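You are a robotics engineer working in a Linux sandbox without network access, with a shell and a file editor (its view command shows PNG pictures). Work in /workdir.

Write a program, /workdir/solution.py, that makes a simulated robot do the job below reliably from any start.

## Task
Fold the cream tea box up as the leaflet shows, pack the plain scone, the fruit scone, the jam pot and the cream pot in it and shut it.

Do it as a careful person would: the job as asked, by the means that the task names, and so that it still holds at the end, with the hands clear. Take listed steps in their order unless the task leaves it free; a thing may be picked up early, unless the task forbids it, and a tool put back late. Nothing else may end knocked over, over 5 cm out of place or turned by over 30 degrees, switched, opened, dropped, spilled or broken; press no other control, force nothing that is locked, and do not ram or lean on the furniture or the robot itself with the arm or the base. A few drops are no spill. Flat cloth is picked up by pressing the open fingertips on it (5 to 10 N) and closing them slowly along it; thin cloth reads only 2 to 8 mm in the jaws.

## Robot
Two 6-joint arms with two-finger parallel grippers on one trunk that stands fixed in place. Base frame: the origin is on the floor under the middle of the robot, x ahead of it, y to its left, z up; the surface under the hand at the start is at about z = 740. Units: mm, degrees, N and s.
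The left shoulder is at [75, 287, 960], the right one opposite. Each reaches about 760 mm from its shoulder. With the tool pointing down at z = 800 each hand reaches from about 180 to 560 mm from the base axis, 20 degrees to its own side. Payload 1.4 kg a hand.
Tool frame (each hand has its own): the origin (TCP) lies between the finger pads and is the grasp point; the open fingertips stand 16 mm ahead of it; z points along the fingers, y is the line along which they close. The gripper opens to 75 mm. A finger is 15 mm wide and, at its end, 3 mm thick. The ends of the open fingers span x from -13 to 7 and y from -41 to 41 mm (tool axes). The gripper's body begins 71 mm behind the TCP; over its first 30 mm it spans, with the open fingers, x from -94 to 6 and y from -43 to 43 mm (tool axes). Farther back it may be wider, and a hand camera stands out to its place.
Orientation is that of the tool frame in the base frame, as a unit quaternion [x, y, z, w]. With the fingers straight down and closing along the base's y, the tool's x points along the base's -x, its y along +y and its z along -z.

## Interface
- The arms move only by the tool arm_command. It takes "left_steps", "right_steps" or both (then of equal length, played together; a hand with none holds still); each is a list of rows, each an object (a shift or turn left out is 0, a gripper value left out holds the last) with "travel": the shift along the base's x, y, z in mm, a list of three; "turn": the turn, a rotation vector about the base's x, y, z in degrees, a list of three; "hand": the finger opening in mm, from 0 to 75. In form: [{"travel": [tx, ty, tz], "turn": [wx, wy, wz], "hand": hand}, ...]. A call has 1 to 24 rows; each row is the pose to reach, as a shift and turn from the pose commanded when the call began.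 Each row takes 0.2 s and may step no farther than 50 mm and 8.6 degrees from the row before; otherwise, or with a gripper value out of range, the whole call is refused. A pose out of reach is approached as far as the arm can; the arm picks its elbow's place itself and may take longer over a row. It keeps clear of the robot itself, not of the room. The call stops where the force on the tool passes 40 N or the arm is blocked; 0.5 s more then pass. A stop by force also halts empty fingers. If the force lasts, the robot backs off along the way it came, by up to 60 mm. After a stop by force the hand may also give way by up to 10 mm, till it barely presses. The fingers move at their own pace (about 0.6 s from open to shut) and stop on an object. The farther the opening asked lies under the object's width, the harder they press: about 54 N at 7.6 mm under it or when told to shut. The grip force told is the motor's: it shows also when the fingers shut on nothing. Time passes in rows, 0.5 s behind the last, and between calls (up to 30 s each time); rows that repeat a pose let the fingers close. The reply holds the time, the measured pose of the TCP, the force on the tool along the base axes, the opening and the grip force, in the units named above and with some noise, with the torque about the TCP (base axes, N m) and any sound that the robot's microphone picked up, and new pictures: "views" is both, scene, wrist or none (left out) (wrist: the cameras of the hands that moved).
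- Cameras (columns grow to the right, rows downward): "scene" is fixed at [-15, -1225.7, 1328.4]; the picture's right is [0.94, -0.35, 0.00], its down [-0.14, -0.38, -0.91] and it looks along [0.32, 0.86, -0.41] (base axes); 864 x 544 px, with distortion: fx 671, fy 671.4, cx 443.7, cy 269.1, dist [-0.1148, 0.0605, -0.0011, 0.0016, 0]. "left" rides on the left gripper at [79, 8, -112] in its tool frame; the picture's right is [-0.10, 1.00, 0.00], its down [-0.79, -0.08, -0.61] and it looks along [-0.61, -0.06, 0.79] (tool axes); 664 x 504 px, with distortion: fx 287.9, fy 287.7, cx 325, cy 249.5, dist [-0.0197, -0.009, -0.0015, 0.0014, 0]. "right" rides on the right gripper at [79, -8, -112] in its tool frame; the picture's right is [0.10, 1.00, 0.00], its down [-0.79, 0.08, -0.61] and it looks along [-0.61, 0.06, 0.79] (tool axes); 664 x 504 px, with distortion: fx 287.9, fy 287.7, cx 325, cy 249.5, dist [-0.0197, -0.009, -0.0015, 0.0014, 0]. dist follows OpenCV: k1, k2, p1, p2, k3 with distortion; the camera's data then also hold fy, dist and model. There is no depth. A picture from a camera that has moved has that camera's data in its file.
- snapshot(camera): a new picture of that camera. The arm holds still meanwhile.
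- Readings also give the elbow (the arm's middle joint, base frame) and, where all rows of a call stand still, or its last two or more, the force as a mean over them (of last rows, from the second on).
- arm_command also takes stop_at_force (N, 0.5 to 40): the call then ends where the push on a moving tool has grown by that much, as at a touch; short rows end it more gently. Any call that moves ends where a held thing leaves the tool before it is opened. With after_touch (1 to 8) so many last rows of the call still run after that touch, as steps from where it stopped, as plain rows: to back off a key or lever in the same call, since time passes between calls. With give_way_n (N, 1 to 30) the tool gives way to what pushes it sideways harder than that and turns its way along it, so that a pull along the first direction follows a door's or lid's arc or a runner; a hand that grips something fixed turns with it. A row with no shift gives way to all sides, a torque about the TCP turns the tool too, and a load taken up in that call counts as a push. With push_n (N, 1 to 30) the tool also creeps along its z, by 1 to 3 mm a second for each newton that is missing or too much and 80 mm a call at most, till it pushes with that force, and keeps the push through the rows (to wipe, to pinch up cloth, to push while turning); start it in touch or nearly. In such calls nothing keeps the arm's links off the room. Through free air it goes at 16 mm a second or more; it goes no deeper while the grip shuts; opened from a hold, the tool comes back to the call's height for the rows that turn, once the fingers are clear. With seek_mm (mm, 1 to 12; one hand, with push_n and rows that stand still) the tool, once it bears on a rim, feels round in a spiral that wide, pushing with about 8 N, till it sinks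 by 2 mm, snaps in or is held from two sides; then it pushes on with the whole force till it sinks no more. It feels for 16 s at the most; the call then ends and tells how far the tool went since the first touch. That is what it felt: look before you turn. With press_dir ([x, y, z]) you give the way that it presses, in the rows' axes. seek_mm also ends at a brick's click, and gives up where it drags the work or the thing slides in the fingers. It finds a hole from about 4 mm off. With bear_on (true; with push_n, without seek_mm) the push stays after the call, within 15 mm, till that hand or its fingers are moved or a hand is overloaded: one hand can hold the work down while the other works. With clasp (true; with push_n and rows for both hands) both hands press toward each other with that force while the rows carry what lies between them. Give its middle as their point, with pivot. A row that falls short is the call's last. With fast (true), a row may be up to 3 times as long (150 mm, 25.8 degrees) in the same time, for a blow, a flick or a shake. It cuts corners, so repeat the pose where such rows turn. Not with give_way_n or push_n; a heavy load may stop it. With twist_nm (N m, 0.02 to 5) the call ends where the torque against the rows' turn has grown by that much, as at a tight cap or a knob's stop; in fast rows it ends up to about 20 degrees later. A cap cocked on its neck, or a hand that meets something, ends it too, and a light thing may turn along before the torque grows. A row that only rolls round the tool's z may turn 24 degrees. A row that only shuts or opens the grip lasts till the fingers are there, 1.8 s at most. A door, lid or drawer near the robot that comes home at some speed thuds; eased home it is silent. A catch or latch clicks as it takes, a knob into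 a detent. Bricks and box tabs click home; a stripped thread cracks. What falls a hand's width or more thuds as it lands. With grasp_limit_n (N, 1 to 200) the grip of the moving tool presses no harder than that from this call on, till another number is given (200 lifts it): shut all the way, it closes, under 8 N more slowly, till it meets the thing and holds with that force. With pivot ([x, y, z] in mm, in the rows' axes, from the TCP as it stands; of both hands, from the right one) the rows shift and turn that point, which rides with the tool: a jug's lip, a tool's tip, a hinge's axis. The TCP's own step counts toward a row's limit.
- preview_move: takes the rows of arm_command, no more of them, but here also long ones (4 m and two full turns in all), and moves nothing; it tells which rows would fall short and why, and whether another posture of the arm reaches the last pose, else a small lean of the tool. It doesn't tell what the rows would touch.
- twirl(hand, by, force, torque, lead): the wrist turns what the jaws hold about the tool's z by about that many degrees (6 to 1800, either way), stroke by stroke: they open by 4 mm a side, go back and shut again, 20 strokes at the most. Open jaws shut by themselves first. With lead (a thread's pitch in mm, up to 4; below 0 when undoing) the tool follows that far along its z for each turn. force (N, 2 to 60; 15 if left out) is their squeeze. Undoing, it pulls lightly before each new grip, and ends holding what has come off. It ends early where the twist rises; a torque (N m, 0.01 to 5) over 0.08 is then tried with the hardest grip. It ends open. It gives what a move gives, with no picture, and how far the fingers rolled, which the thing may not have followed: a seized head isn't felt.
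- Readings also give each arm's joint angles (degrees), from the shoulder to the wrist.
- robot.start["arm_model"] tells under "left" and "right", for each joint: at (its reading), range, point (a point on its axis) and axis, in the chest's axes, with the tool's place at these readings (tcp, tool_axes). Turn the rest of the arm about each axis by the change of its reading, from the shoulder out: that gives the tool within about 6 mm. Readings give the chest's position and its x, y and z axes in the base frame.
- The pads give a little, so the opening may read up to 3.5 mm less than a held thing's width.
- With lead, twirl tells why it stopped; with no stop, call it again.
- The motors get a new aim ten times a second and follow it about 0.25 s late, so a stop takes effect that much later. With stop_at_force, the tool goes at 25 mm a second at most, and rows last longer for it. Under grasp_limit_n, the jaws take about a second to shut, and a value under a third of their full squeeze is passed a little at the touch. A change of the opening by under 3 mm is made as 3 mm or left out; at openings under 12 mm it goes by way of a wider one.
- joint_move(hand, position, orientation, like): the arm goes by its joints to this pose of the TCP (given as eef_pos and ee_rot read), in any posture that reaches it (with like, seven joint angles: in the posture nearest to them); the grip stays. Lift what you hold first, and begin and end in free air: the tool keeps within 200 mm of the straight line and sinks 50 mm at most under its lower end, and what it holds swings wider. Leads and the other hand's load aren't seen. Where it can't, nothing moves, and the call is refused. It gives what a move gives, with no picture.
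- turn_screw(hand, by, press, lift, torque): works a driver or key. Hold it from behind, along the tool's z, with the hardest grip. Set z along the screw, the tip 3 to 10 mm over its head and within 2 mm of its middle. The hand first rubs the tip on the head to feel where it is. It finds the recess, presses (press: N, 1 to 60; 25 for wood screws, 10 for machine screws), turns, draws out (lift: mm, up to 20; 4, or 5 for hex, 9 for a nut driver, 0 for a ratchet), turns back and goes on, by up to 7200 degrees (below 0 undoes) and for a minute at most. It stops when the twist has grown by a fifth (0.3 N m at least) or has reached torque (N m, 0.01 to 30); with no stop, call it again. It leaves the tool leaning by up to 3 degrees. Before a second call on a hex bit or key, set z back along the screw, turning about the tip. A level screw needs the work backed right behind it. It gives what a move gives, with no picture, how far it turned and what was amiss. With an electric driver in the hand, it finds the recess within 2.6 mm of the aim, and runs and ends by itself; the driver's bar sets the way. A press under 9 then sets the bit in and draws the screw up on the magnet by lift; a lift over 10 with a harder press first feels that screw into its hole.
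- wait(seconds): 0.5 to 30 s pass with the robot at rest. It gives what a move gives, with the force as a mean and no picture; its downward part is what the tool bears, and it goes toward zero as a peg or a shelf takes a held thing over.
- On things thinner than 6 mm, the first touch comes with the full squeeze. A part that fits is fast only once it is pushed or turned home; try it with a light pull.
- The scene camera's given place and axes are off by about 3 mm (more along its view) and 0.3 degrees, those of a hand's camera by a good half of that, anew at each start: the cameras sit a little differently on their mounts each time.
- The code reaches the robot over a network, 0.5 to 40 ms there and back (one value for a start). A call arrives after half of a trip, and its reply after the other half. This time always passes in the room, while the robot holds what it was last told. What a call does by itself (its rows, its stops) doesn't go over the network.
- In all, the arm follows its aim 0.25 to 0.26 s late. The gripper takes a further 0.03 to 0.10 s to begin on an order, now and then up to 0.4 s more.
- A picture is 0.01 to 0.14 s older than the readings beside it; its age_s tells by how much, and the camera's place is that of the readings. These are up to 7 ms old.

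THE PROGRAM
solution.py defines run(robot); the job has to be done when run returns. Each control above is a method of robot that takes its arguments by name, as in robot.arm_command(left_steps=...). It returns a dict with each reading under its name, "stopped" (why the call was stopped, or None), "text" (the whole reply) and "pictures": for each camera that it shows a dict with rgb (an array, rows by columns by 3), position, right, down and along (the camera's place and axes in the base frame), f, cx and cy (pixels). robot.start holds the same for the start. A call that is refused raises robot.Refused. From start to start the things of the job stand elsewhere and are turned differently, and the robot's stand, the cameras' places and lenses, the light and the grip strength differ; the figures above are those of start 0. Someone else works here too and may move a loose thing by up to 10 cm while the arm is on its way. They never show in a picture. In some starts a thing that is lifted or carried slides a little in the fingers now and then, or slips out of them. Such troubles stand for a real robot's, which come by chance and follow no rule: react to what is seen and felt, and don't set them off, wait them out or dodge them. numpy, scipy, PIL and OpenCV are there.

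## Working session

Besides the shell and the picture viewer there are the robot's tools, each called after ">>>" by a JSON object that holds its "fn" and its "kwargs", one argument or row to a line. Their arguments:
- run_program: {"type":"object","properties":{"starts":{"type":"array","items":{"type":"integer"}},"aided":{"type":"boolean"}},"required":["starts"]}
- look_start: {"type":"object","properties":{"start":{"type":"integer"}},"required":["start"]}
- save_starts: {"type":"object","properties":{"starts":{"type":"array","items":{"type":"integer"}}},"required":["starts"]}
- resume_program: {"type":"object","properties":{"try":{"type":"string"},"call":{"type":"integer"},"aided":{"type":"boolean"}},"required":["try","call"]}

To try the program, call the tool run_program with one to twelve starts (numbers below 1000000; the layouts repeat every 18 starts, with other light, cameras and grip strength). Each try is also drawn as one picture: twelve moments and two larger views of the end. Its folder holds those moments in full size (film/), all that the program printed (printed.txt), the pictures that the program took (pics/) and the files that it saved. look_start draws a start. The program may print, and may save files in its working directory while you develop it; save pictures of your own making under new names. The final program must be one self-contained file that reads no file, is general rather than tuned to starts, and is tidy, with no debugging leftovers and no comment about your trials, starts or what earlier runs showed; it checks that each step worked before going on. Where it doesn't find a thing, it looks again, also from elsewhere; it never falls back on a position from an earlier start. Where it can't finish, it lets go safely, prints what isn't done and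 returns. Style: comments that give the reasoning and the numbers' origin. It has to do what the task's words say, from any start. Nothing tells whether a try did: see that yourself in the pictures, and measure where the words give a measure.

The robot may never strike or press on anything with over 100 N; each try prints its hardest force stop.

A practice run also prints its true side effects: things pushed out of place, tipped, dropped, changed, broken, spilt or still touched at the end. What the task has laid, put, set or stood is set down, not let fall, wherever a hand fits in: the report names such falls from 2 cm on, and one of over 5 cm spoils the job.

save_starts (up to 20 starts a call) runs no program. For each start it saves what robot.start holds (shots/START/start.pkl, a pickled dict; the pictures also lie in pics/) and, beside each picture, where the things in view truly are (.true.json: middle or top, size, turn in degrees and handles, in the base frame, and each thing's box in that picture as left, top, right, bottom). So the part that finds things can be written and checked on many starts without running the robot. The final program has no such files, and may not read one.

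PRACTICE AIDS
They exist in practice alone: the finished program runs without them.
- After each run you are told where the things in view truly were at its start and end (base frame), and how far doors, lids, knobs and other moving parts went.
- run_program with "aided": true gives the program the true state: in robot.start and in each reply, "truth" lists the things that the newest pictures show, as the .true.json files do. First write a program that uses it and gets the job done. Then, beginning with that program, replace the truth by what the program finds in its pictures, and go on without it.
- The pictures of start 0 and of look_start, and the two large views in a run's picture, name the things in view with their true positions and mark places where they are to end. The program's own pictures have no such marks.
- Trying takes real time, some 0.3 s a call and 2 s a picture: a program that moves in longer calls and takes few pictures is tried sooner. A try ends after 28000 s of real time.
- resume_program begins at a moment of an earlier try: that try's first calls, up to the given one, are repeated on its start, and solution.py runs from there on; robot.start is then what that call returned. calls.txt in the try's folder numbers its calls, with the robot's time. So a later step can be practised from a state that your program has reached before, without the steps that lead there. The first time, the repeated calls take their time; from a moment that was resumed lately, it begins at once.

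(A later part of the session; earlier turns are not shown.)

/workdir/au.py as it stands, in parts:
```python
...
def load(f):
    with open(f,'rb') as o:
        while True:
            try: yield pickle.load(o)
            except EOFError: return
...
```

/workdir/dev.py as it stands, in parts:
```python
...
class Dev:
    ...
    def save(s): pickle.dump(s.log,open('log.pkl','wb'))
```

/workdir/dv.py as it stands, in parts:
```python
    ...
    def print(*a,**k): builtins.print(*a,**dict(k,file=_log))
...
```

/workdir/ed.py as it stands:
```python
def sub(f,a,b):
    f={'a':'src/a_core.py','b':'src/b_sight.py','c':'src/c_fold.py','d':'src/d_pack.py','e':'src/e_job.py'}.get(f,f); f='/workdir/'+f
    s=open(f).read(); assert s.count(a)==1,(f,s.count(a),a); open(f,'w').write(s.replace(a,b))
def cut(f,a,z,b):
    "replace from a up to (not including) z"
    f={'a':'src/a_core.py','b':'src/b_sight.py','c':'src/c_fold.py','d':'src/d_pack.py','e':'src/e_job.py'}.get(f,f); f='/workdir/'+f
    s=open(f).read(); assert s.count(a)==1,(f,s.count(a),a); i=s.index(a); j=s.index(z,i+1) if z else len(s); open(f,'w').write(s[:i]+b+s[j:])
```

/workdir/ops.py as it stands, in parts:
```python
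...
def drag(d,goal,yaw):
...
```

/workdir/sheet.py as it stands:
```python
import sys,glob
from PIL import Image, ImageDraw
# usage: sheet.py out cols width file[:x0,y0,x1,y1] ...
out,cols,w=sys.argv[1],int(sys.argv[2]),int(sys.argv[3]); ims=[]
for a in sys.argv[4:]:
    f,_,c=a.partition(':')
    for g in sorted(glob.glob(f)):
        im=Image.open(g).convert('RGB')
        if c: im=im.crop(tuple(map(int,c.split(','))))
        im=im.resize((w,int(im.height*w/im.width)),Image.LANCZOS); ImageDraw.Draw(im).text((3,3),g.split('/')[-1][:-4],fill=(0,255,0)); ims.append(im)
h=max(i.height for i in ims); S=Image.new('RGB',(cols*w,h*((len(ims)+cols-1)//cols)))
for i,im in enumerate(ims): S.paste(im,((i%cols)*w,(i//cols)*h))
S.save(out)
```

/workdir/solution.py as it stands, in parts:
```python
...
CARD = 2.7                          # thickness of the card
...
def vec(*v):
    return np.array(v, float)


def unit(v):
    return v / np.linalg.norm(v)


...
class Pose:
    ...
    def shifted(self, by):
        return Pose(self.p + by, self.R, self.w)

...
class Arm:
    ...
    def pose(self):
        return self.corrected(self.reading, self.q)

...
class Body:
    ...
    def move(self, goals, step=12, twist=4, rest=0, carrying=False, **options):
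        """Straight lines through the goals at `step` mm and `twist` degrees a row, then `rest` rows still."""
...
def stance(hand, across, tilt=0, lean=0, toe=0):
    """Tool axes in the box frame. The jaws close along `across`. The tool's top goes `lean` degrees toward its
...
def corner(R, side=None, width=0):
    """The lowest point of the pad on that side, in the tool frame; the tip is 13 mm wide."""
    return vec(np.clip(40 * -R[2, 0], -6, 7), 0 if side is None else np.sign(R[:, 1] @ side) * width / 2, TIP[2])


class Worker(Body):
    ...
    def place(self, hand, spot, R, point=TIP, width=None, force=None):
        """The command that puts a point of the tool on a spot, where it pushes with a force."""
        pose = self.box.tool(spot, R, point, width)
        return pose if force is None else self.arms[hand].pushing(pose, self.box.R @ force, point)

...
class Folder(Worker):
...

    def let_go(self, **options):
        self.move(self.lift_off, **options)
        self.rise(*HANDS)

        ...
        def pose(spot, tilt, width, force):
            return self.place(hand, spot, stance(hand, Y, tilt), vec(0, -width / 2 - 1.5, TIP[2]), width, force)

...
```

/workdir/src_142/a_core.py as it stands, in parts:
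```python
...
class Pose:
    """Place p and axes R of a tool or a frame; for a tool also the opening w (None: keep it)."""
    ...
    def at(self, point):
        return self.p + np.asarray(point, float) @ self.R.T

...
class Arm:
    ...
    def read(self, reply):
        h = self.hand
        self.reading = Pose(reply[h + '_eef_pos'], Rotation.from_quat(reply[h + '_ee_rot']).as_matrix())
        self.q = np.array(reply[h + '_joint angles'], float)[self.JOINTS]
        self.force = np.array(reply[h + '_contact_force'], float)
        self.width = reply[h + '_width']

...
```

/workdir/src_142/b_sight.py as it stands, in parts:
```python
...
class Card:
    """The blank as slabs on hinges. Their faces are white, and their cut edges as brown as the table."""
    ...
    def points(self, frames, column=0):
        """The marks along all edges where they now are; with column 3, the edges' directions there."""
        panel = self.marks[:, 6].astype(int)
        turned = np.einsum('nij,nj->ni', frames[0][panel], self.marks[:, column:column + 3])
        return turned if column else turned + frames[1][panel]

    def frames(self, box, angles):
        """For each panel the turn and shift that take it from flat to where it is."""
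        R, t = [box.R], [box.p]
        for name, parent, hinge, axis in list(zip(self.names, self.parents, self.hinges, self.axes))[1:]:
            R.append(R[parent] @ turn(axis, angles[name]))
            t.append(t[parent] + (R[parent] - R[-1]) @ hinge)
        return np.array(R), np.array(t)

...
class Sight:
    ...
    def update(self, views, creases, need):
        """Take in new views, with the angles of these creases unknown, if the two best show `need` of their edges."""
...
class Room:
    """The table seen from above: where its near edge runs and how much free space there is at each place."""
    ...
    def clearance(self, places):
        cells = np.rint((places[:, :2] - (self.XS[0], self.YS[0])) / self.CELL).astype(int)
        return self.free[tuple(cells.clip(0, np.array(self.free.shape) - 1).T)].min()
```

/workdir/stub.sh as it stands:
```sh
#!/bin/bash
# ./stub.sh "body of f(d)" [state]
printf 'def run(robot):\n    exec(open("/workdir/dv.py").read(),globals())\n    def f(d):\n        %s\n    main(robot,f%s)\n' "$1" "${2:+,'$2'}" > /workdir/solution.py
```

```bash
cd /workdir; sed -n 300,605p src/c_fold.py
```

```text
            self.move({hand: at(0, tilt, z=12)}, step=1.5)
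            self.move({hand: [at(a, tilt) for a in np.linspace(5, end, 6)]}, step=9)
            self.wait(3)
            self.move({hand: [at(0.7 * end, tilt), at(0.45 * end, tilt, push / 2), at(0.25 * end, tilt, 0, off=18)]},
                      step=18)
        self.let_go(step=4)

    def sweep(self, hand, side, end):
        """Fold a side whose edge stands off the table: a pad bears on the edge and pushes it up and over."""
        other, crease, held = OTHER[hand], SIDES[side] + ' side', (0, -55 * side)
        hinge, out, length, inset, width = vec(84 * side, 60 * side, CARD / 2), side * X, 43, 12, 60
        R, stiff, start = stance(hand, out, 10, 33), MOMENT / length, self.angles[crease]

        def at(angle, share=1.0, off=0):
            (c, s), r = cos_sin(angle), length - inset
            along, normal = out * c + Z * s, Z * c - out * s
            if angle < 90:
                # The edge sticks to the pad where it first touches, and locks unless the pad keeps rising with it.
                depth = np.clip(length * cos_sin(start)[1] - 2, 5, inset) - np.interp(angle - start, (0, 20), (0, 1.5))
                spot = hinge + out * (length * c + CARD / 2 * s) + Z * min(length * s - depth, r + 2 * c)
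                force = stiff * (Z * np.clip((1 - 1.3 * s) / c, 0, 1) - out * np.interp(angle, (50, 90), (1.3, 1)))
            else:
                # Now the tip bears on the face. Past 136 degrees the ears meet the card and bend back: 4.5 N more.
                spot = hinge + r * along - normal * CARD / 2
                force = normal * (np.interp(angle, (90, 120), (stiff, MOMENT / r)) +
                                  np.interp(angle, (132, 143), (0, 4.5)))
            # A crease that has been folded before is soft until it is back where it was then.
            soft = np.clip((angle - start + 10) / (0.67 * start), 0.3, 1) if start > 35 else 1
            return self.place(hand, spot + off * out, R, corner(R, out, width), width, force * share * soft)

        def first():
            return {other: self.over(other, held), hand: at(start, 0, 9).shifted(30 * Z)}

        self.lay(held, (hinge + out * (length * cos_sin(start)[0] + 5))[:2], reach=first().items())
        self.approach(first())
        start = self.angles[crease]     # now seen from close by
        self.hold(other, held)
        self.move({hand: [at(start, 0, 9), at(start, 0), at(start + 2)]}, step=8)
        self.move({hand: [at(a) for a in np.linspace(start + 10, end, 10)]}, step=6)
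        self.wait(SET)
        # The hand leaves upward: should it have slipped over the edge, it would unfold the panel on the way back.
        self.move({hand: [at(0.87 * end, 0.5), at(0.78 * end, 0), at(0.78 * end, 0).shifted(25 * Z)]})
        self.let_go()

    def lead(self, hand, goals, **options):
        """Move a hand that pinches the card, and see that it still does: shut on nothing, the jaws read 0."""
        if self.arms[hand].width > 1:
            self.move(goals, carrying=True, **options)
        if self.arms[hand].width < 1:
            raise Trouble('the card is not in the hand')

    def tip(self, hand, side, y, held, hinge, out, end, lean=30):
        """Start a crease: the other hand keeps the panel flat while this one takes a side wall and tips the box up."""
        other, R, hinge = OTHER[hand], stance(hand, X, 0, lean), vec(*hinge, CARD / 2)

        def at(angle, off=0):
            tipped = turn(np.cross(Z, out), angle)
            spot = hinge + tipped @ (vec(side * 85.5, y, 17) - hinge)
            return self.place(hand, spot - off * R[:, 2], tipped @ R, corner(R))

        self.lay(held, reach=[(hand, at(end)), (other, self.over(other, held))])
        self.approach({other: self.over(other, held), hand: at(0, 45).opened(44)})
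        self.move({hand: at(0)}, rest=1)
        self.grip(hand, 0, 30)
        self.hold(other, held, force=24)
        # However far the arm gets, a box that is still in the jaws has to be set down again.
        with contextlib.suppress(Trouble):
            self.lead(hand, {hand: [at(a) for a in np.linspace(0, end, 7)[1:]]}, step=10)
        self.wait(6)
        self.lead(hand, {hand: [at(0.75 * end), at(0.45 * end)]})
        # Should the wall have slid down in the jaws, it lands early; a light grip lets it slide back unharmed.
        self.grip(hand, 0, 6)
        # The holding finger rises with the panel as that springs up, or it would flatten the crease again.
        on, rise = self.lift_off[other][0], max(27, (vec(*held, 0) - hinge) @ out)
        self.lead(hand, {hand: [at(0.35 * end), at(0.2 * end), at(0)],
                         other: [on.shifted(share * rise * Z) for share in (0, 0.45, 1)]})
        self.grip(hand, 44)
        self.move({hand: at(0, 40)}, step=20)
        self.rise(*HANDS)

    def ears(self, hand, sides, end):
        """Turn the ears at this hand's end of the box in, with the shut fingers for a peg."""
        other, way = OTHER[hand], SIGN[hand]

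        def at(side, angle, share=1.0, off=0):
            c, s = cos_sin(angle)
            along, normal = way * Y * c - side * X * s, -way * Y * s - side * X * c
            # Pushed high up, the side wall would lean in and jam the ear on the card under it: the tip leads, low down.
            R = stance(hand, X * side, np.interp(angle, (-45, 0, 35, 80, 130), (5, 17, 17, 0, -10)), 31)
            # Where the ear passes over a slot, the peg rubs up and toward the crease, lest the ear's corner drop in.
            radius, z = np.interp(angle, (55, 110), (41, 36)), np.interp(angle, (55, 110), (8, 18))
            # The fingers' slanting edge meets the ear's top 14 mm ahead of their lowest corner.
            crease = vec(side * 85.5, way * (90.6 + min(8 * s, 25 * s)), z)
            spot = crease + radius * along - (CARD / 2 + 5 + off) * normal
            # An ear's short crease yields at 70 N mm.
            force = normal * np.interp(angle, (-30, 10), (0, 70 / radius))
            return self.place(hand, spot, R, corner(R), 0, share * force)

        held = (0, -50 * way)
        self.lay(held, *[(6 + 126 * side, 110 * way) for side in sides],
                 reach=[(hand, at(side, angle)) for side in sides for angle in (-45, -10)])
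        self.approach({other: self.over(other, held), hand: at(sides[0], -45, 0, 9).shifted(50 * Z)})
        self.hold(other, held, force=24)
        for side in sides:
            beside, back = at(side, -45, 0, 9), at(side, 80, 0, 5)
            self.move({hand: [beside.shifted(43 * Z), beside]}, step=25)
            self.move({hand: [at(side, a) for a in (*range(-30, 131, 20), end)]}, step=9)
            self.wait(8)
            self.move({hand: [at(side, 130, 0.6), at(side, 100, 0.2), back, back.shifted(40 * Z)]})
        self.let_go()

    def nudge(self, side, inward):
        """Push a side wall upright. Its crease holds it anywhere within 5 degrees of where it would spring to."""
        R = stance('left', X, 0, 31)

        def path(*spots):
            return [self.place('left', vec(side * x, 65, z), R, corner(R), 0) for x, z in spots]

        self.approach({'right': self.over('right', (0, -50)), 'left': path((116, 60))})
        self.hold('right', (0, -50), force=24)
        self.move({'left': path((116, 22), (84 - inward, 22))}, step=14, rest=1)
        self.move({'left': path((110, 22), (110, 60))}, step=14)
        self.let_go()

    def roll(self, start, rolled):
        """Raise the front wall and roll the inner wall over and down: the inner finger leads the inner wall round,
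        while the outer one comes to stand behind the front wall, so that shutting the jaws drives the tabs home."""
        hand, held, reach = 'left', (0, -55), 27

        def ray(angle):
            return vec(0, *cos_sin(angle))

        def pose(spot, tilt, width, force):
            return self.place(hand, spot, stance(hand, Y, tilt), vec(0, -width / 2 - 1.5, TIP[2]), width, force)

        def raising(angle, share=1.0, off=0):
            tilt = np.interp(angle, (30, 90), (35, 25))
            edge = vec(0, 89 + off, CARD / 2) + 89.4 * ray(angle)
            # The finger's back, which tapers by 10 degrees, bears on the edge 12 mm above the tip.
            return pose(edge - 12 * ray(100 - tilt) + 2.8 * ray(10 - tilt), tilt, np.interp(angle, (50, 90), (0, 50)),
                        ray(190 - tilt) * np.interp(angle, (20, 60), (5, 3)) * share)

        def catching(y, z, force=0):
            # The jaws are wide open and well tilted, so that the inner wall rises between them.
            return pose(vec(0, y, z) + 76.5 * ray(135), 45, 75, -force * Y)

        def rolling(angle):
            tilt = np.interp(angle, (60, 90, 135), (25, 20, 8))
            crease = vec(0, 89, 44.3) + 6.7 * ray(90 + min(90, 0.8 * angle))
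            spot = crease + reach * ray(90 + angle) + 2.8 * ray(angle)
            # The outer finger passes the top of the front wall 10 mm off, then closes in on it.
            behind = np.interp(angle, (90, 118), (101, 92))
            width = min(50, (behind - spot[1]) / cos_sin(tilt)[0] - 1.5) if angle > 60 else 50
            return pose(spot, tilt, width, -ray(angle) * MOMENT / reach * (1, angle < 90, 1))

        self.lay(held, (0, 188))
        if rolled < 55:
            self.approach({'right': self.over('right', held), hand: raising(start, 0, 14).shifted(35 * Z)})
            self.hold('right', held)
            self.move({hand: [raising(start, 0, 14), raising(start, 0)]}, step=8)
            self.move({hand: [raising(a) for a in np.linspace(start, max(start, 50), 4)]}, step=8)
            self.move({hand: [raising(a) for a in np.linspace(62, 90, 6)]}, step=8)
            self.move({hand: [rolling(a) for a in range(0, 91, 15)]}, step=5)
        else:
            # The wall has been rolled before and has sprung back: the outer finger raises it again.
            self.approach({'right': self.over('right', held), hand: catching(132, 55)})
            self.hold('right', held)
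            self.move({hand: [catching(132, 26), catching(91, 29, 3)]}, step=8)
        # The jaws answer sooner than the arm, so each opening is given one row late.
        self.move({hand: [rolling(min(a, 135)).opened(rolling(a - 7.5).w)
                          for a in np.arange(97.5 if rolled < 55 else 120, 143, 7.5)]})
        self.clinch()

    def clinch(self):
        """With the left jaws astride the rolled wall, pinch its foot so that the tabs scrape along to their slots."""
        def astride(y, z, width=None):
            return self.place('left', vec(0, y, z), DOWN, width=width)

        # The tabs are longer than the wall is high: the inner wall swings in a little raised, then is drawn down.
        self.move({'left': [astride(79, 18, 29), astride(79, 9, 29)]}, step=4, rest=1)
        for light in (15, 19, 23):
            self.move({'left': astride(82, 9, 22)})
            self.grip('left', 0, 30)
            self.grip('left', 0)
            self.move({'left': astride(85.6, 9)})
            # Under a light grip the pads slide down the wall, at 1.1 times that force, and draw the tabs in.
            self.grip('left', 0, light)
            self.move({'left': astride(85.6, 3 - 1.1 * light / 1.6)}, step=3, rest=2)
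            self.move({'left': astride(85.6, 5)})
            self.grip('left', 16)
            if self.clicks >= 2:
                break
        self.grip('left', 50)
        self.let_go()

    def seat(self):
        """Press the top of the rolled wall down, so that the tabs go in all the way."""
        spot = (0, 84.5, 45.7)
        self.approach({'left': self.over('left', spot, 0), 'right': self.over('right', (0, -100)).shifted(40 * Z)})
        self.hold('left', spot, 0, 24)
        self.let_go()

    def behind_lid(self, wall, lid, width=0, r=148, off=0, force=None):
        """With the back wall and the lid at these angles: the right hand with its front finger on the lid's outer
        face, r from its crease and `off` away from it, or under its edge while the lid lies low."""
        tilt = np.interp(wall + lid, (35, 75), (55, 30))
        off += 20 * cos_sin(max(0, 100 - tilt - wall - lid))[1]
        crease = vec(0, -89, CARD / 2) + turn(-X, wall) @ (-43.2 * Y)
        spot = crease + turn(-X, wall + lid) @ vec(0, -r, -CARD / 2 - off)
        return self.place('right', spot, stance('right', -Y, tilt), vec(0, width / 2 + 3, TIP[2]), width, force)

    def raise_wall(self):
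        """Push the lid up from behind until the back wall stands against the sides."""
        self.moor()
        held, low = (0, 20), max(13, self.angles['back wall'] + self.angles['lid'] - 6)
        edge = 202 if self.angles['flap'] < 30 else 168     # a flap that is still flat lengthens the lid

        def at(wall, lid, off=0):
            return self.behind_lid(wall, lid, r=edge - 20, off=off)

        # The hand is tilted far over: were it any lower, its body would sweep the pots along.
        beyond = self.eased('right', self.behind_lid(low, 0, r=edge + 32))
        self.approach({'left': self.over('left', held), 'right': beyond}, right=TABLE + 130)
        self.hold('left', held, force=20)
        self.move({'right': [at(a, a / 7) for a in np.linspace(low, 90, 7)] + [at(90, 20)]}, step=16)
        self.wait(SET)
        self.move({'right': [at(80, 10), at(60, 5), at(45, 0, 20)]}, step=22)
        self.move(self.lift_off, step=8)
        # The hand stands under the lid's edge, and must leave backward before it can rise.
        away = Pose(self.box.at((0, -310, 235)), self.box.R @ stance('right', -Y, 15))
        self.move({'right': self.eased('right', away)}, step=30, twist=8)

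    def bend(self, crease, spot, side, slants, end, least=0):
        """Fold a panel of the raised lid: the right jaws pinch a spot of it and turn it about its crease.
        The fingers point down the lid with their broad side toward `side`, and slant that way by `slants` at
        the start, the middle and the end; the card turns in the jaws as on a pin. Below the angle `least`
        the wrist cannot follow, so the jaws close askew and turn the panel that far by themselves."""
        hand, held, start = 'right', (0, 45), self.angles[crease]

        def panel(angle):
            # The wrist has more roll left if the lid is borne up a little toward the end.
            wall = self.angles['back wall'] + np.interp(angle, (95, 155), (0, 12))
            R, t = self.sight.card.frames(self.box, {**self.angles, 'back wall': wall, crease: angle})
            i = self.sight.card.names.index(crease)
            return Pose(t[i], R[i])

        def at(angle, off=0):
            c, s = cos_sin(np.interp(angle, (0, 80, 155), slants))
            x, z = -side * X * c - Y * s, Y * c - side * X * s
            R = panel(max(angle, least)).R @ np.c_[x, np.cross(z, x), z]
            return Pose(panel(angle).at((*spot, CARD / 2)) - R @ (-2, 0, 10 + off), R)

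        def stroke():
            return [at(a) for a in np.linspace(max(start, least), end, 9)]

        self.lay(held, reach=[(hand, at(start))], yaw=-6)
        self.approach({'left': self.over('left', held), hand: [at(start, 45).opened(55), at(start), *stroke()[::2]]},
                      right=TABLE + 215)
        start = self.angles[crease]     # now seen from close by
        self.hold('left', held, force=24)
        self.move({hand: [at(start, 45), at(start)]}, rest=1)
        self.grip(hand, 0, 25)
        self.lead(hand, {hand: stroke()}, step=8)
        self.wait(SET)
        self.lead(hand, {hand: [at(a) for a in np.linspace(end, 0.6 * end, 4)]}, step=8)
        self.grip(hand, 30)
        self.move({hand: at(0.6 * end, 60)}, step=15)
        self.let_go()

    def shut_lid(self):
        """Shut the lid. Only the flap's friction keeps it down, so the flap has to be sprung in past the front wall."""
        self.moor()
        wall, lid = self.angles['back wall'], self.angles['lid']

        def guide(y, z, force=0):
            # At this lean the slanting side of the shut fingers stands upright; the spot is its lower end.
            return self.place('left', vec(0, y, z), stance('left', X, 0, 48), vec(-6, 0, TIP[2]), 0, -force * Y)

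        def astride(lid, forward=0, down=0):
            # The front finger bears on the lid, and the rear one stands behind the back wall.
            return self.behind_lid(88, lid, 75, 66, force=forward * Y - down * Z)

        def pushed(wall, least, *more):
            return self.behind_lid(wall, max(lid, least), *more)

        beside = self.behind_lid(wall - 12, lid, r=200 if self.lid_is_open() else 148)
        above = vec(0, self.box.local(beside.at(TIP))[1] - 15, 215)
        self.approach({'right': self.place('right', above, stance('right', -Y, 10), width=0), 'left': guide(112, 75)},
                      right=TABLE + 215)
        self.move({'right': beside}, step=40, twist=8)
        # The left hand keeps the box from sliding while the right one pushes the lid over.
        self.move({'right': self.behind_lid(wall - 12, lid), 'left': [guide(104, 34), guide(91, 34)]})
        self.move({'right': [pushed(a, a / 7) for a in np.linspace(wall, max(wall, 70), 4)] +
                   [pushed(80, 11, 40), pushed(90, 12, 75), pushed(90, 30, 75)]}, step=16)
        self.move({'right': [pushed(90, 45, 75, 115), self.behind_lid(90, 58, 75, 66, force=-2 * Z)]})
        # The wings are now inside the back ears, and hold the wall up.
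        self.move({'left': guide(106, 60)})
        # At 73 degrees the flap's edge hangs just over the front wall. The left hand bends it in past the wall's
        # inner face at 80, against the right one's rear finger, and holds it so until the lid is nearly down.
        self.move({'right': astride(73, 1, 2.5)}, step=5, rest=1)
        self.move({'right': astride(73, 7, 3), 'left': guide(72, 60, 8)}, step=6, rest=2)
        self.move({'right': astride(88, 7, 8), 'left': guide(78, 58, 8)}, step=3, rest=2)
        self.move({'right': astride(88, 0, 8), 'left': guide(105, 64)}, rest=1)
        self.move({'right': astride(92, 0, 16)}, step=4, rest=1)
        self.wait(SET + 4)
        self.move({'right': [self.behind_lid(90, 90, 75, 64), self.behind_lid(90, 90, 75, 58, 50)]}, step=8)
```

```bash
cd /workdir; head -60 runs/142_start295/log.txt | cut -c1-260; cd runs/142_start295/pics; python3 /workdir/sheet.py /tmp/s.png 3 560 030_left.png 031_right.png 060_left.png 061_right.png 064_left.png 065_right.png 069_scene.png 076_left.png 077_right.png
```

```text
12 survey box[328.6 103.7] -13.1 err[0. 0.] 0.0 edge 0 [-0.2  0.6 -1.2] [ 0.8  0.  -3. ]
12 13s PEEL
12 13s SLIDE [374.  62.]
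16 17s    approach  [81 66] box[328.4 103.7] -12.9 err[-0.2 -0.1] 0.2
23 27s    inspect  [78 86] box[375.2  61.3] -5.9 err[-0.6  0.3] 0.2
27 31s    approach  [75 64] box[374.7  60.8] -5.9 err[-1.1 -0.2] 0.2
   floor -0.3
      held LS=27 BW=8 F [-0.1  1.2 26.6] [-4.2  0.2 -0.3]
      held LS=46 BW=15 F [ 0.9  1.6 26.1] [-3.5 -2.  -1.2]
49 76s    inspect FAILED [ 6 16] box[374.7  60.8] -5.9 err[-2.1 -0.3] 0.2 LS=15/13?
53 81s    inspect FAILED [ 6 16  8  7] box[374.7  60.8] -5.9 err[-2.1 -0.3] 0.2
56 81s    inspect FAILED [8 6 4] box[374.7  60.8] -5.9 err[-2.1 -0.3] 0.2
raise the sides: the box is not to be seen
63 97s    inspect FAILED [13 15] box[374.7  60.8] -5.9 err[-2.1 -0.3] 0.2
67 101s    inspect  [39 51 22 29] box[377.2  61.2] -6.3 err[0.4 0.3] -0.1 LS=-0/13?
71 109s    inspect FAILED [12 13] box[377.2  61.2] -6.3 err[0.4 0.3] -0.1
75 114s    inspect FAILED [12 13 20 18] box[377.2  61.2] -6.3 err[0.4 0.3] -0.1
78 114s    inspect  [43 41 26] box[373.8  60.5] -6.2 err[-2.8 -0.8] -0.0 RS=35/1 RBE=3/0
82 125s    inspect FAILED [21 11] box[373.8  60.5] -6.2 err[-2.8 -0.8] -0.0 RS=35/1
86 134s    inspect  [52 37 43 40] box[373.4  62.7] -6.1 err[-3.6  1.4] 0.1 RS=34/1 RBE=6/0 FW=5/2 LW=-3/2?
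90 144s    inspect FAILED [23 25] box[373.4  62.7] -6.1 err[-3.6  1.4] 0.1 RS=34/1 RBE=6/0 LW=-3/2
94 154s    inspect FAILED [23 25 11  9] box[373.4  62.7] -6.1 err[-3.6  1.4] 0.1 RS=34/1 RBE=6/0
97 154s    inspect  [39 44 25] box[373.3  61.8] -6.0 err[-3.5  0.4] 0.2 RS=36/1 RBE=2/0 LID=3/0
101 196s    inspect FAILED [ 5 31] box[373.3  61.8] -6.0 err[-3.5  0.4] 0.2 RS=36/1
105 211s    inspect  [39 50 48 52] box[372.9  61.8] -6.0 err[-4.   0.5] 0.2 RS=36/1 LS=2/13? BW=7/2 LID=-4/0 RW=39/0
109 238s    inspect FAILED [21 19] box[372.9  61.8] -6.0 err[-4.   0.5] 0.2 RS=36/1 BW=7/2 LID=-4/0 RW=39/0 LW=-4/2
113 252s    inspect FAILED [21 19 32 29] box[372.9  61.8] -6.0 err[-4.   0.5] 0.2 RS=36/1 BW=7/2 LID=-4/0 RW=39/0
116 252s    inspect  [51 52 32] box[374.3  61. ] -6.0 err[-2.4 -0.2] 0.1 RS=36/1 LBE=3/0? BW=7/2 FL=22/-0 RW=40/0
116 252s PEEL
120 305s    approach FAILED [ 2 10] box[374.3  61. ] -6.0 err[-2.4 -0.2] 0.1 RS=36/1 LS=3/13 BW=7/2
raise the far side: the box is not where it was
127 313s    inspect  [76 61] box[377.4  62.2] -5.9 err[1.5 1.5] 0.2 RS=6/1 LS=14/18 LFE=3/0? FW=1/1 BW=2/1 LW=3/1
127 313s SWEEP left 1 146
127 313s SLIDE [353.  68.]
131 318s    approach  [67 45] box[376.2  62.3] -6.0 err[0.3 1.4] 0.1 RS=3/1? LS=25/18? LBE=-0/0? FL=15/-0 RW=37/0
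138 326s    inspect  [87 83] box[356.   69.2] -2.0 err[1.3 0.4] 0.0 LS=17/18? FL=2/0? RW=35/0
142 330s    approach  [83 71] box[355.7  68.6] -2.1 err[ 1.  -0.2] -0.0
      held LS=147 LFE=-28 LBE=-28 F [ 5.7  1.2 12.7] [ 0.4 -0.8 26.3]
154 361s    inspect  [89 91] box[354.9  69.8] -1.4 err[1.2 0. ] 0.1 LS=88/87 LFE=-13/-13 LBE=-12/-13
154 361s TIP left 1 45 46
158 366s    approach  [84 52] box[354.3  70.6] -1.5 err[0.6 0.7] 0.0
      held RS=44 BW=16 RW=3 F [ 2.4 -0.2 -2.1] [-0.8 -3.  24.7]
174 397s    inspect  [92 82] box[355.9  68.6] -1.6 err[ 1.2 -0.2] -0.1 RS=19/18 RBE=-1/1 LID=-1/-1 RW=31/2
174 397s SWEEP right -1 150
174 397s HAUL [380.  80.] 44
178 402s    approach  [85 82] box[355.7  68.4] -1.6 err[ 1.  -0.4] -0.1 RW=26/2
188 414s    inspect  [83 82] box[381.4  77.5] -4.1 err[ 0.7 -0.4] -0.3 RW=19/1
192 418s    approach  [77 40] box[381.2  77.5] -4.1 err[ 0.6 -0.4] -0.4 RW=8/1
      held RS=146 RFE=-28 RBE=-28 F [ 1.   1.1 26.7] [-4.3 -0.6 12.3]
204 448s    inspect  [87 89] box[381.9  78. ] -3.8 err[0.2 1. ] -0.0 RS=87/87 RFE=-13/-13 RBE=-13/-13 RW=1/1
204 448s EARS left [-1, 1] 142
204 448s HAUL [365.  80.] 44
208 453s    approach  [76 88] box[381.6  77.8] -3.8 err[-0.1  0.8] -0.1
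218 465s    inspect  [92 93] box[364.2  78.9] -0.3 err[0.5 1. ] 0.1
222 469s    approach  [63 74] box[363.4  79.6] -0.1 err[-0.2  1.7] 0.2
      held RS=81 RFE=143 F [0.1 0.1 0.4] [-0.1 -2.1 25.7]
      held RS=80 LS=78 RFE=85 LFE=144 F [-1.2  0.8  0.1] [-0.4 -1.3 26. ]
238 516s    inspect  [85 90] box[364.5  78. ] -0.3 err[-0.1 -0.9] 0.0 RS=81/80 LS=80/78? RFE=86/85 LFE=86/85
238 516s TIP right -1 -62 33
242 520s    approach  [73 53] box[364.3  78.2] -0.3 err[-0.4 -0.7] 0.0
```

View /tmp/s.png

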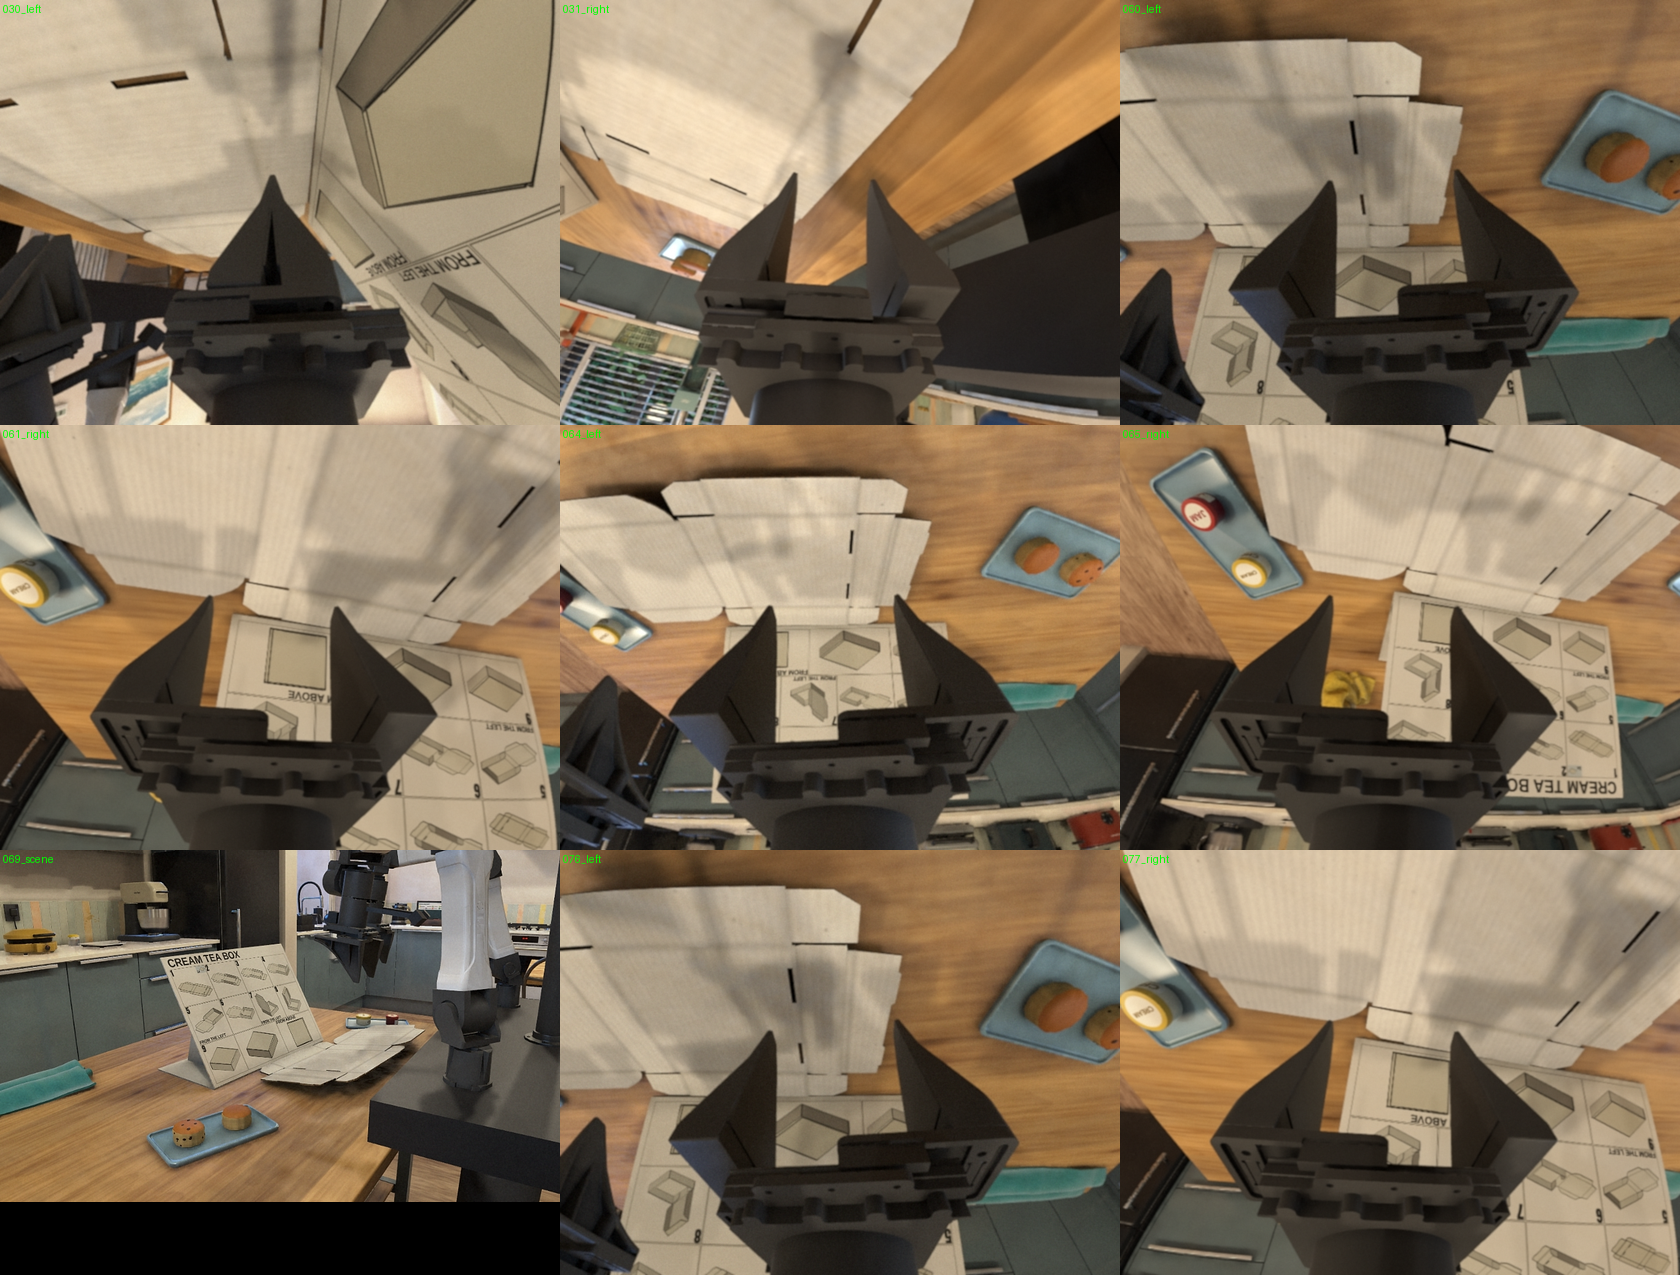

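```bash
cd /workdir; cat > gap.py <<'EOF'
import pickle,glob,sys,numpy as np
for f in sorted(glob.glob('/workdir/src/*.py')): exec(open(f).read())
np.set_printoptions(suppress=True,precision=1,linewidth=200)
card=Card()
for r in sorted(glob.glob('runs/1[1-4][0-9]_start*')):
    st=int(r.split('start')[1])
    try: log=open(r+'/log.txt').read().split('\n')
    except: continue
    i=[k for k,l in enumerate(log) if 'floor' in l]
    if not i: continue
    l=log[i[0]-1]
    n=int(l.split()[0])
    cks=sorted(glob.glob(r+'/ck_*.pkl'))
    try: e=pickle.load(open(f'{r}/look_{n:04d}.pkl','rb')); c=pickle.load(open(cks[0],'rb'))
    except Exception as ex: continue
    room=Room.__new__(Room); room.__dict__.update(c['room'])
    box=Pose(*e['box']); o=card.points(card.frames(Pose(np.zeros(3),np.eye(3)),dict.fromkeys(card.names[1:],0.)))
    far=o[o[:,0]>120]
    g=room.clearance(box.at(far))
    if g<16:
        T=e['T']; lf=[k for k in T if 'leaflet' in k]
        print(r,'L',st%18,'gap',round(float(g),1),'box',box.p[:2],round(box.yaw,1),'true',T['cream tea box']['centre'][:2],[(T[k]['centre'],T[k].get('yaw')) for k in lf])
EOF
python3 gap.py
```

```text
runs/119_start241 L 7 gap 3.0 box [377.   74.6] -5.9 true [389.0, 73.0] [([616.0, 100.0, 873.0], -95.0)]
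runs/127_start259 L 7 gap -3.0 box [378.2  80.2] -5.0 true [390.0, 79.0] [([617.0, 99.0, 873.0], -96.0)]
runs/142_start295 L 7 gap 3.0 box [375.2  61.3] -5.9 true [387.0, 60.0] [([616.0, 100.0, 873.0], -95.0)]
```

```bash
cd /workdir/runs/142_start295; ls film; python3 - <<'EOF'
from PIL import Image
a=Image.open('pics/069_scene.png').crop((230,230,700,420)).resize((1410,570),Image.LANCZOS)
b=Image.open('pics/030_left.png').crop((280,0,520,300)).resize((456,570),Image.LANCZOS)
c=Image.new('RGB',(1866,570)); c.paste(a,(0,0)); c.paste(b,(1410,0)); c.save('/tmp/s.png')
EOF
```

```text
00_0s.png
01_40s.png
02_76s.png
03_114s.png
04_172s.png
05_279s.png
06_414s.png
07_573s.png
08_748s.png
09_881s.png
10_1033s.png
11_1152s.png
```

View /tmp/s.png

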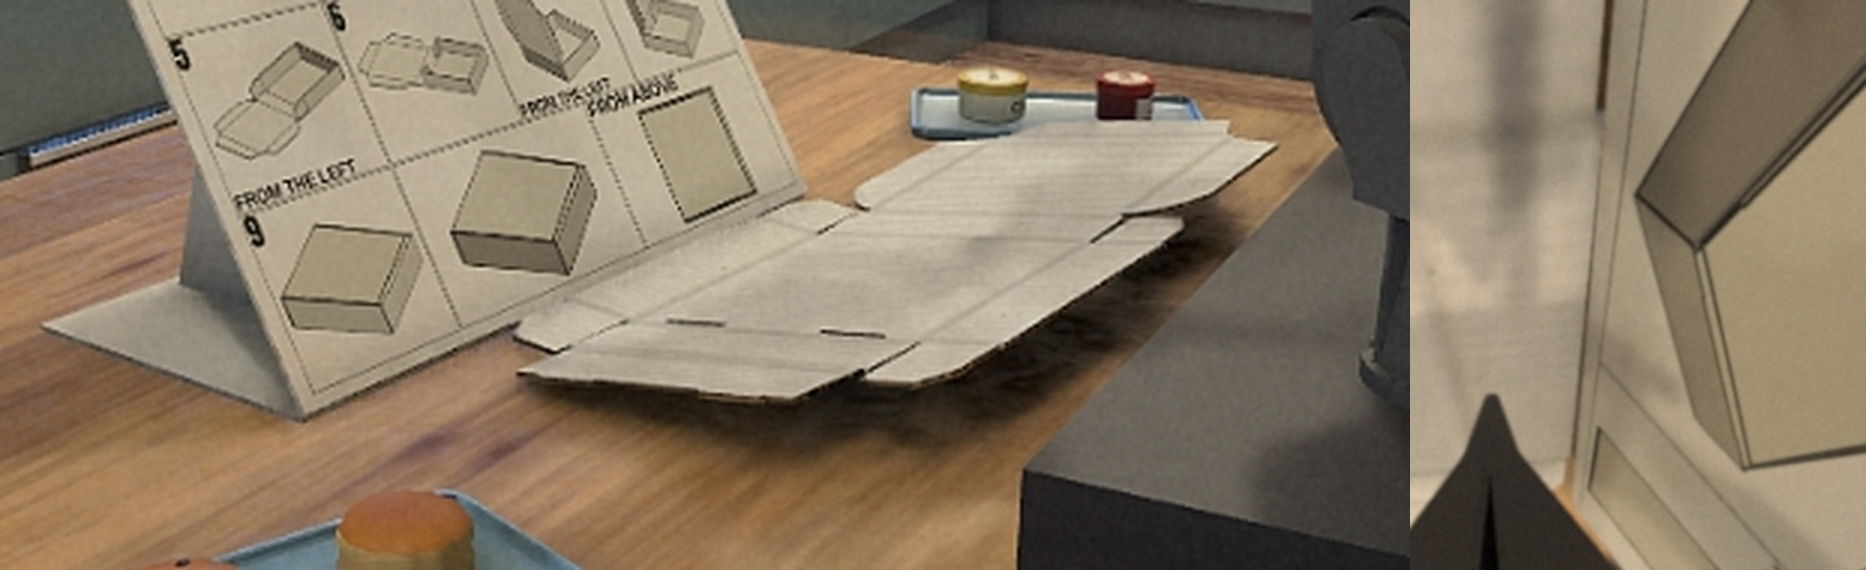

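```bash
cd /workdir; python3 - <<'EOF'
exec(open('ed.py').read())
sub('c','''                      step=18)
        self.let_go(step=4)
''','''                      step=18)
        # Should the far edge touch the leaflet, it would jam there and keep the rest of the blank in the air.
        if self.room.clearance(self.box.at([(127, end, 0) for end in (-120, 0, 120)])) < 12:
            self.drag('left', held, -10 * X)
        self.let_go(step=4)
''')
sub('c','''    def let_go(self, **options):''','''    def drag(self, hand, spot, way):
        """Ease the holding finger to 7 N and draw the card a little way with it."""
        R, spot = stance(hand, X, 0, 31), vec(*spot, CARD)
        self.move({hand: [self.place(hand, spot + k * way, R, corner(R), force=3.5 * k * unit(way) - 7 * Z)
                          for k in (0, 1)]}, step=4, rest=1)
        self.lift_off = {hand: [self.arms[hand].pose.shifted(z * Z) for z in (0, 12)]}

    def let_go(self, **options):''')
EOF
./stub.sh "whole(d,'survey','fold_sides')"; cat solution.py
```

```text
def run(robot):
    exec(open("/workdir/dv.py").read(),globals())
    def f(d):
        whole(d,'survey','fold_sides')
    main(robot,f)
```

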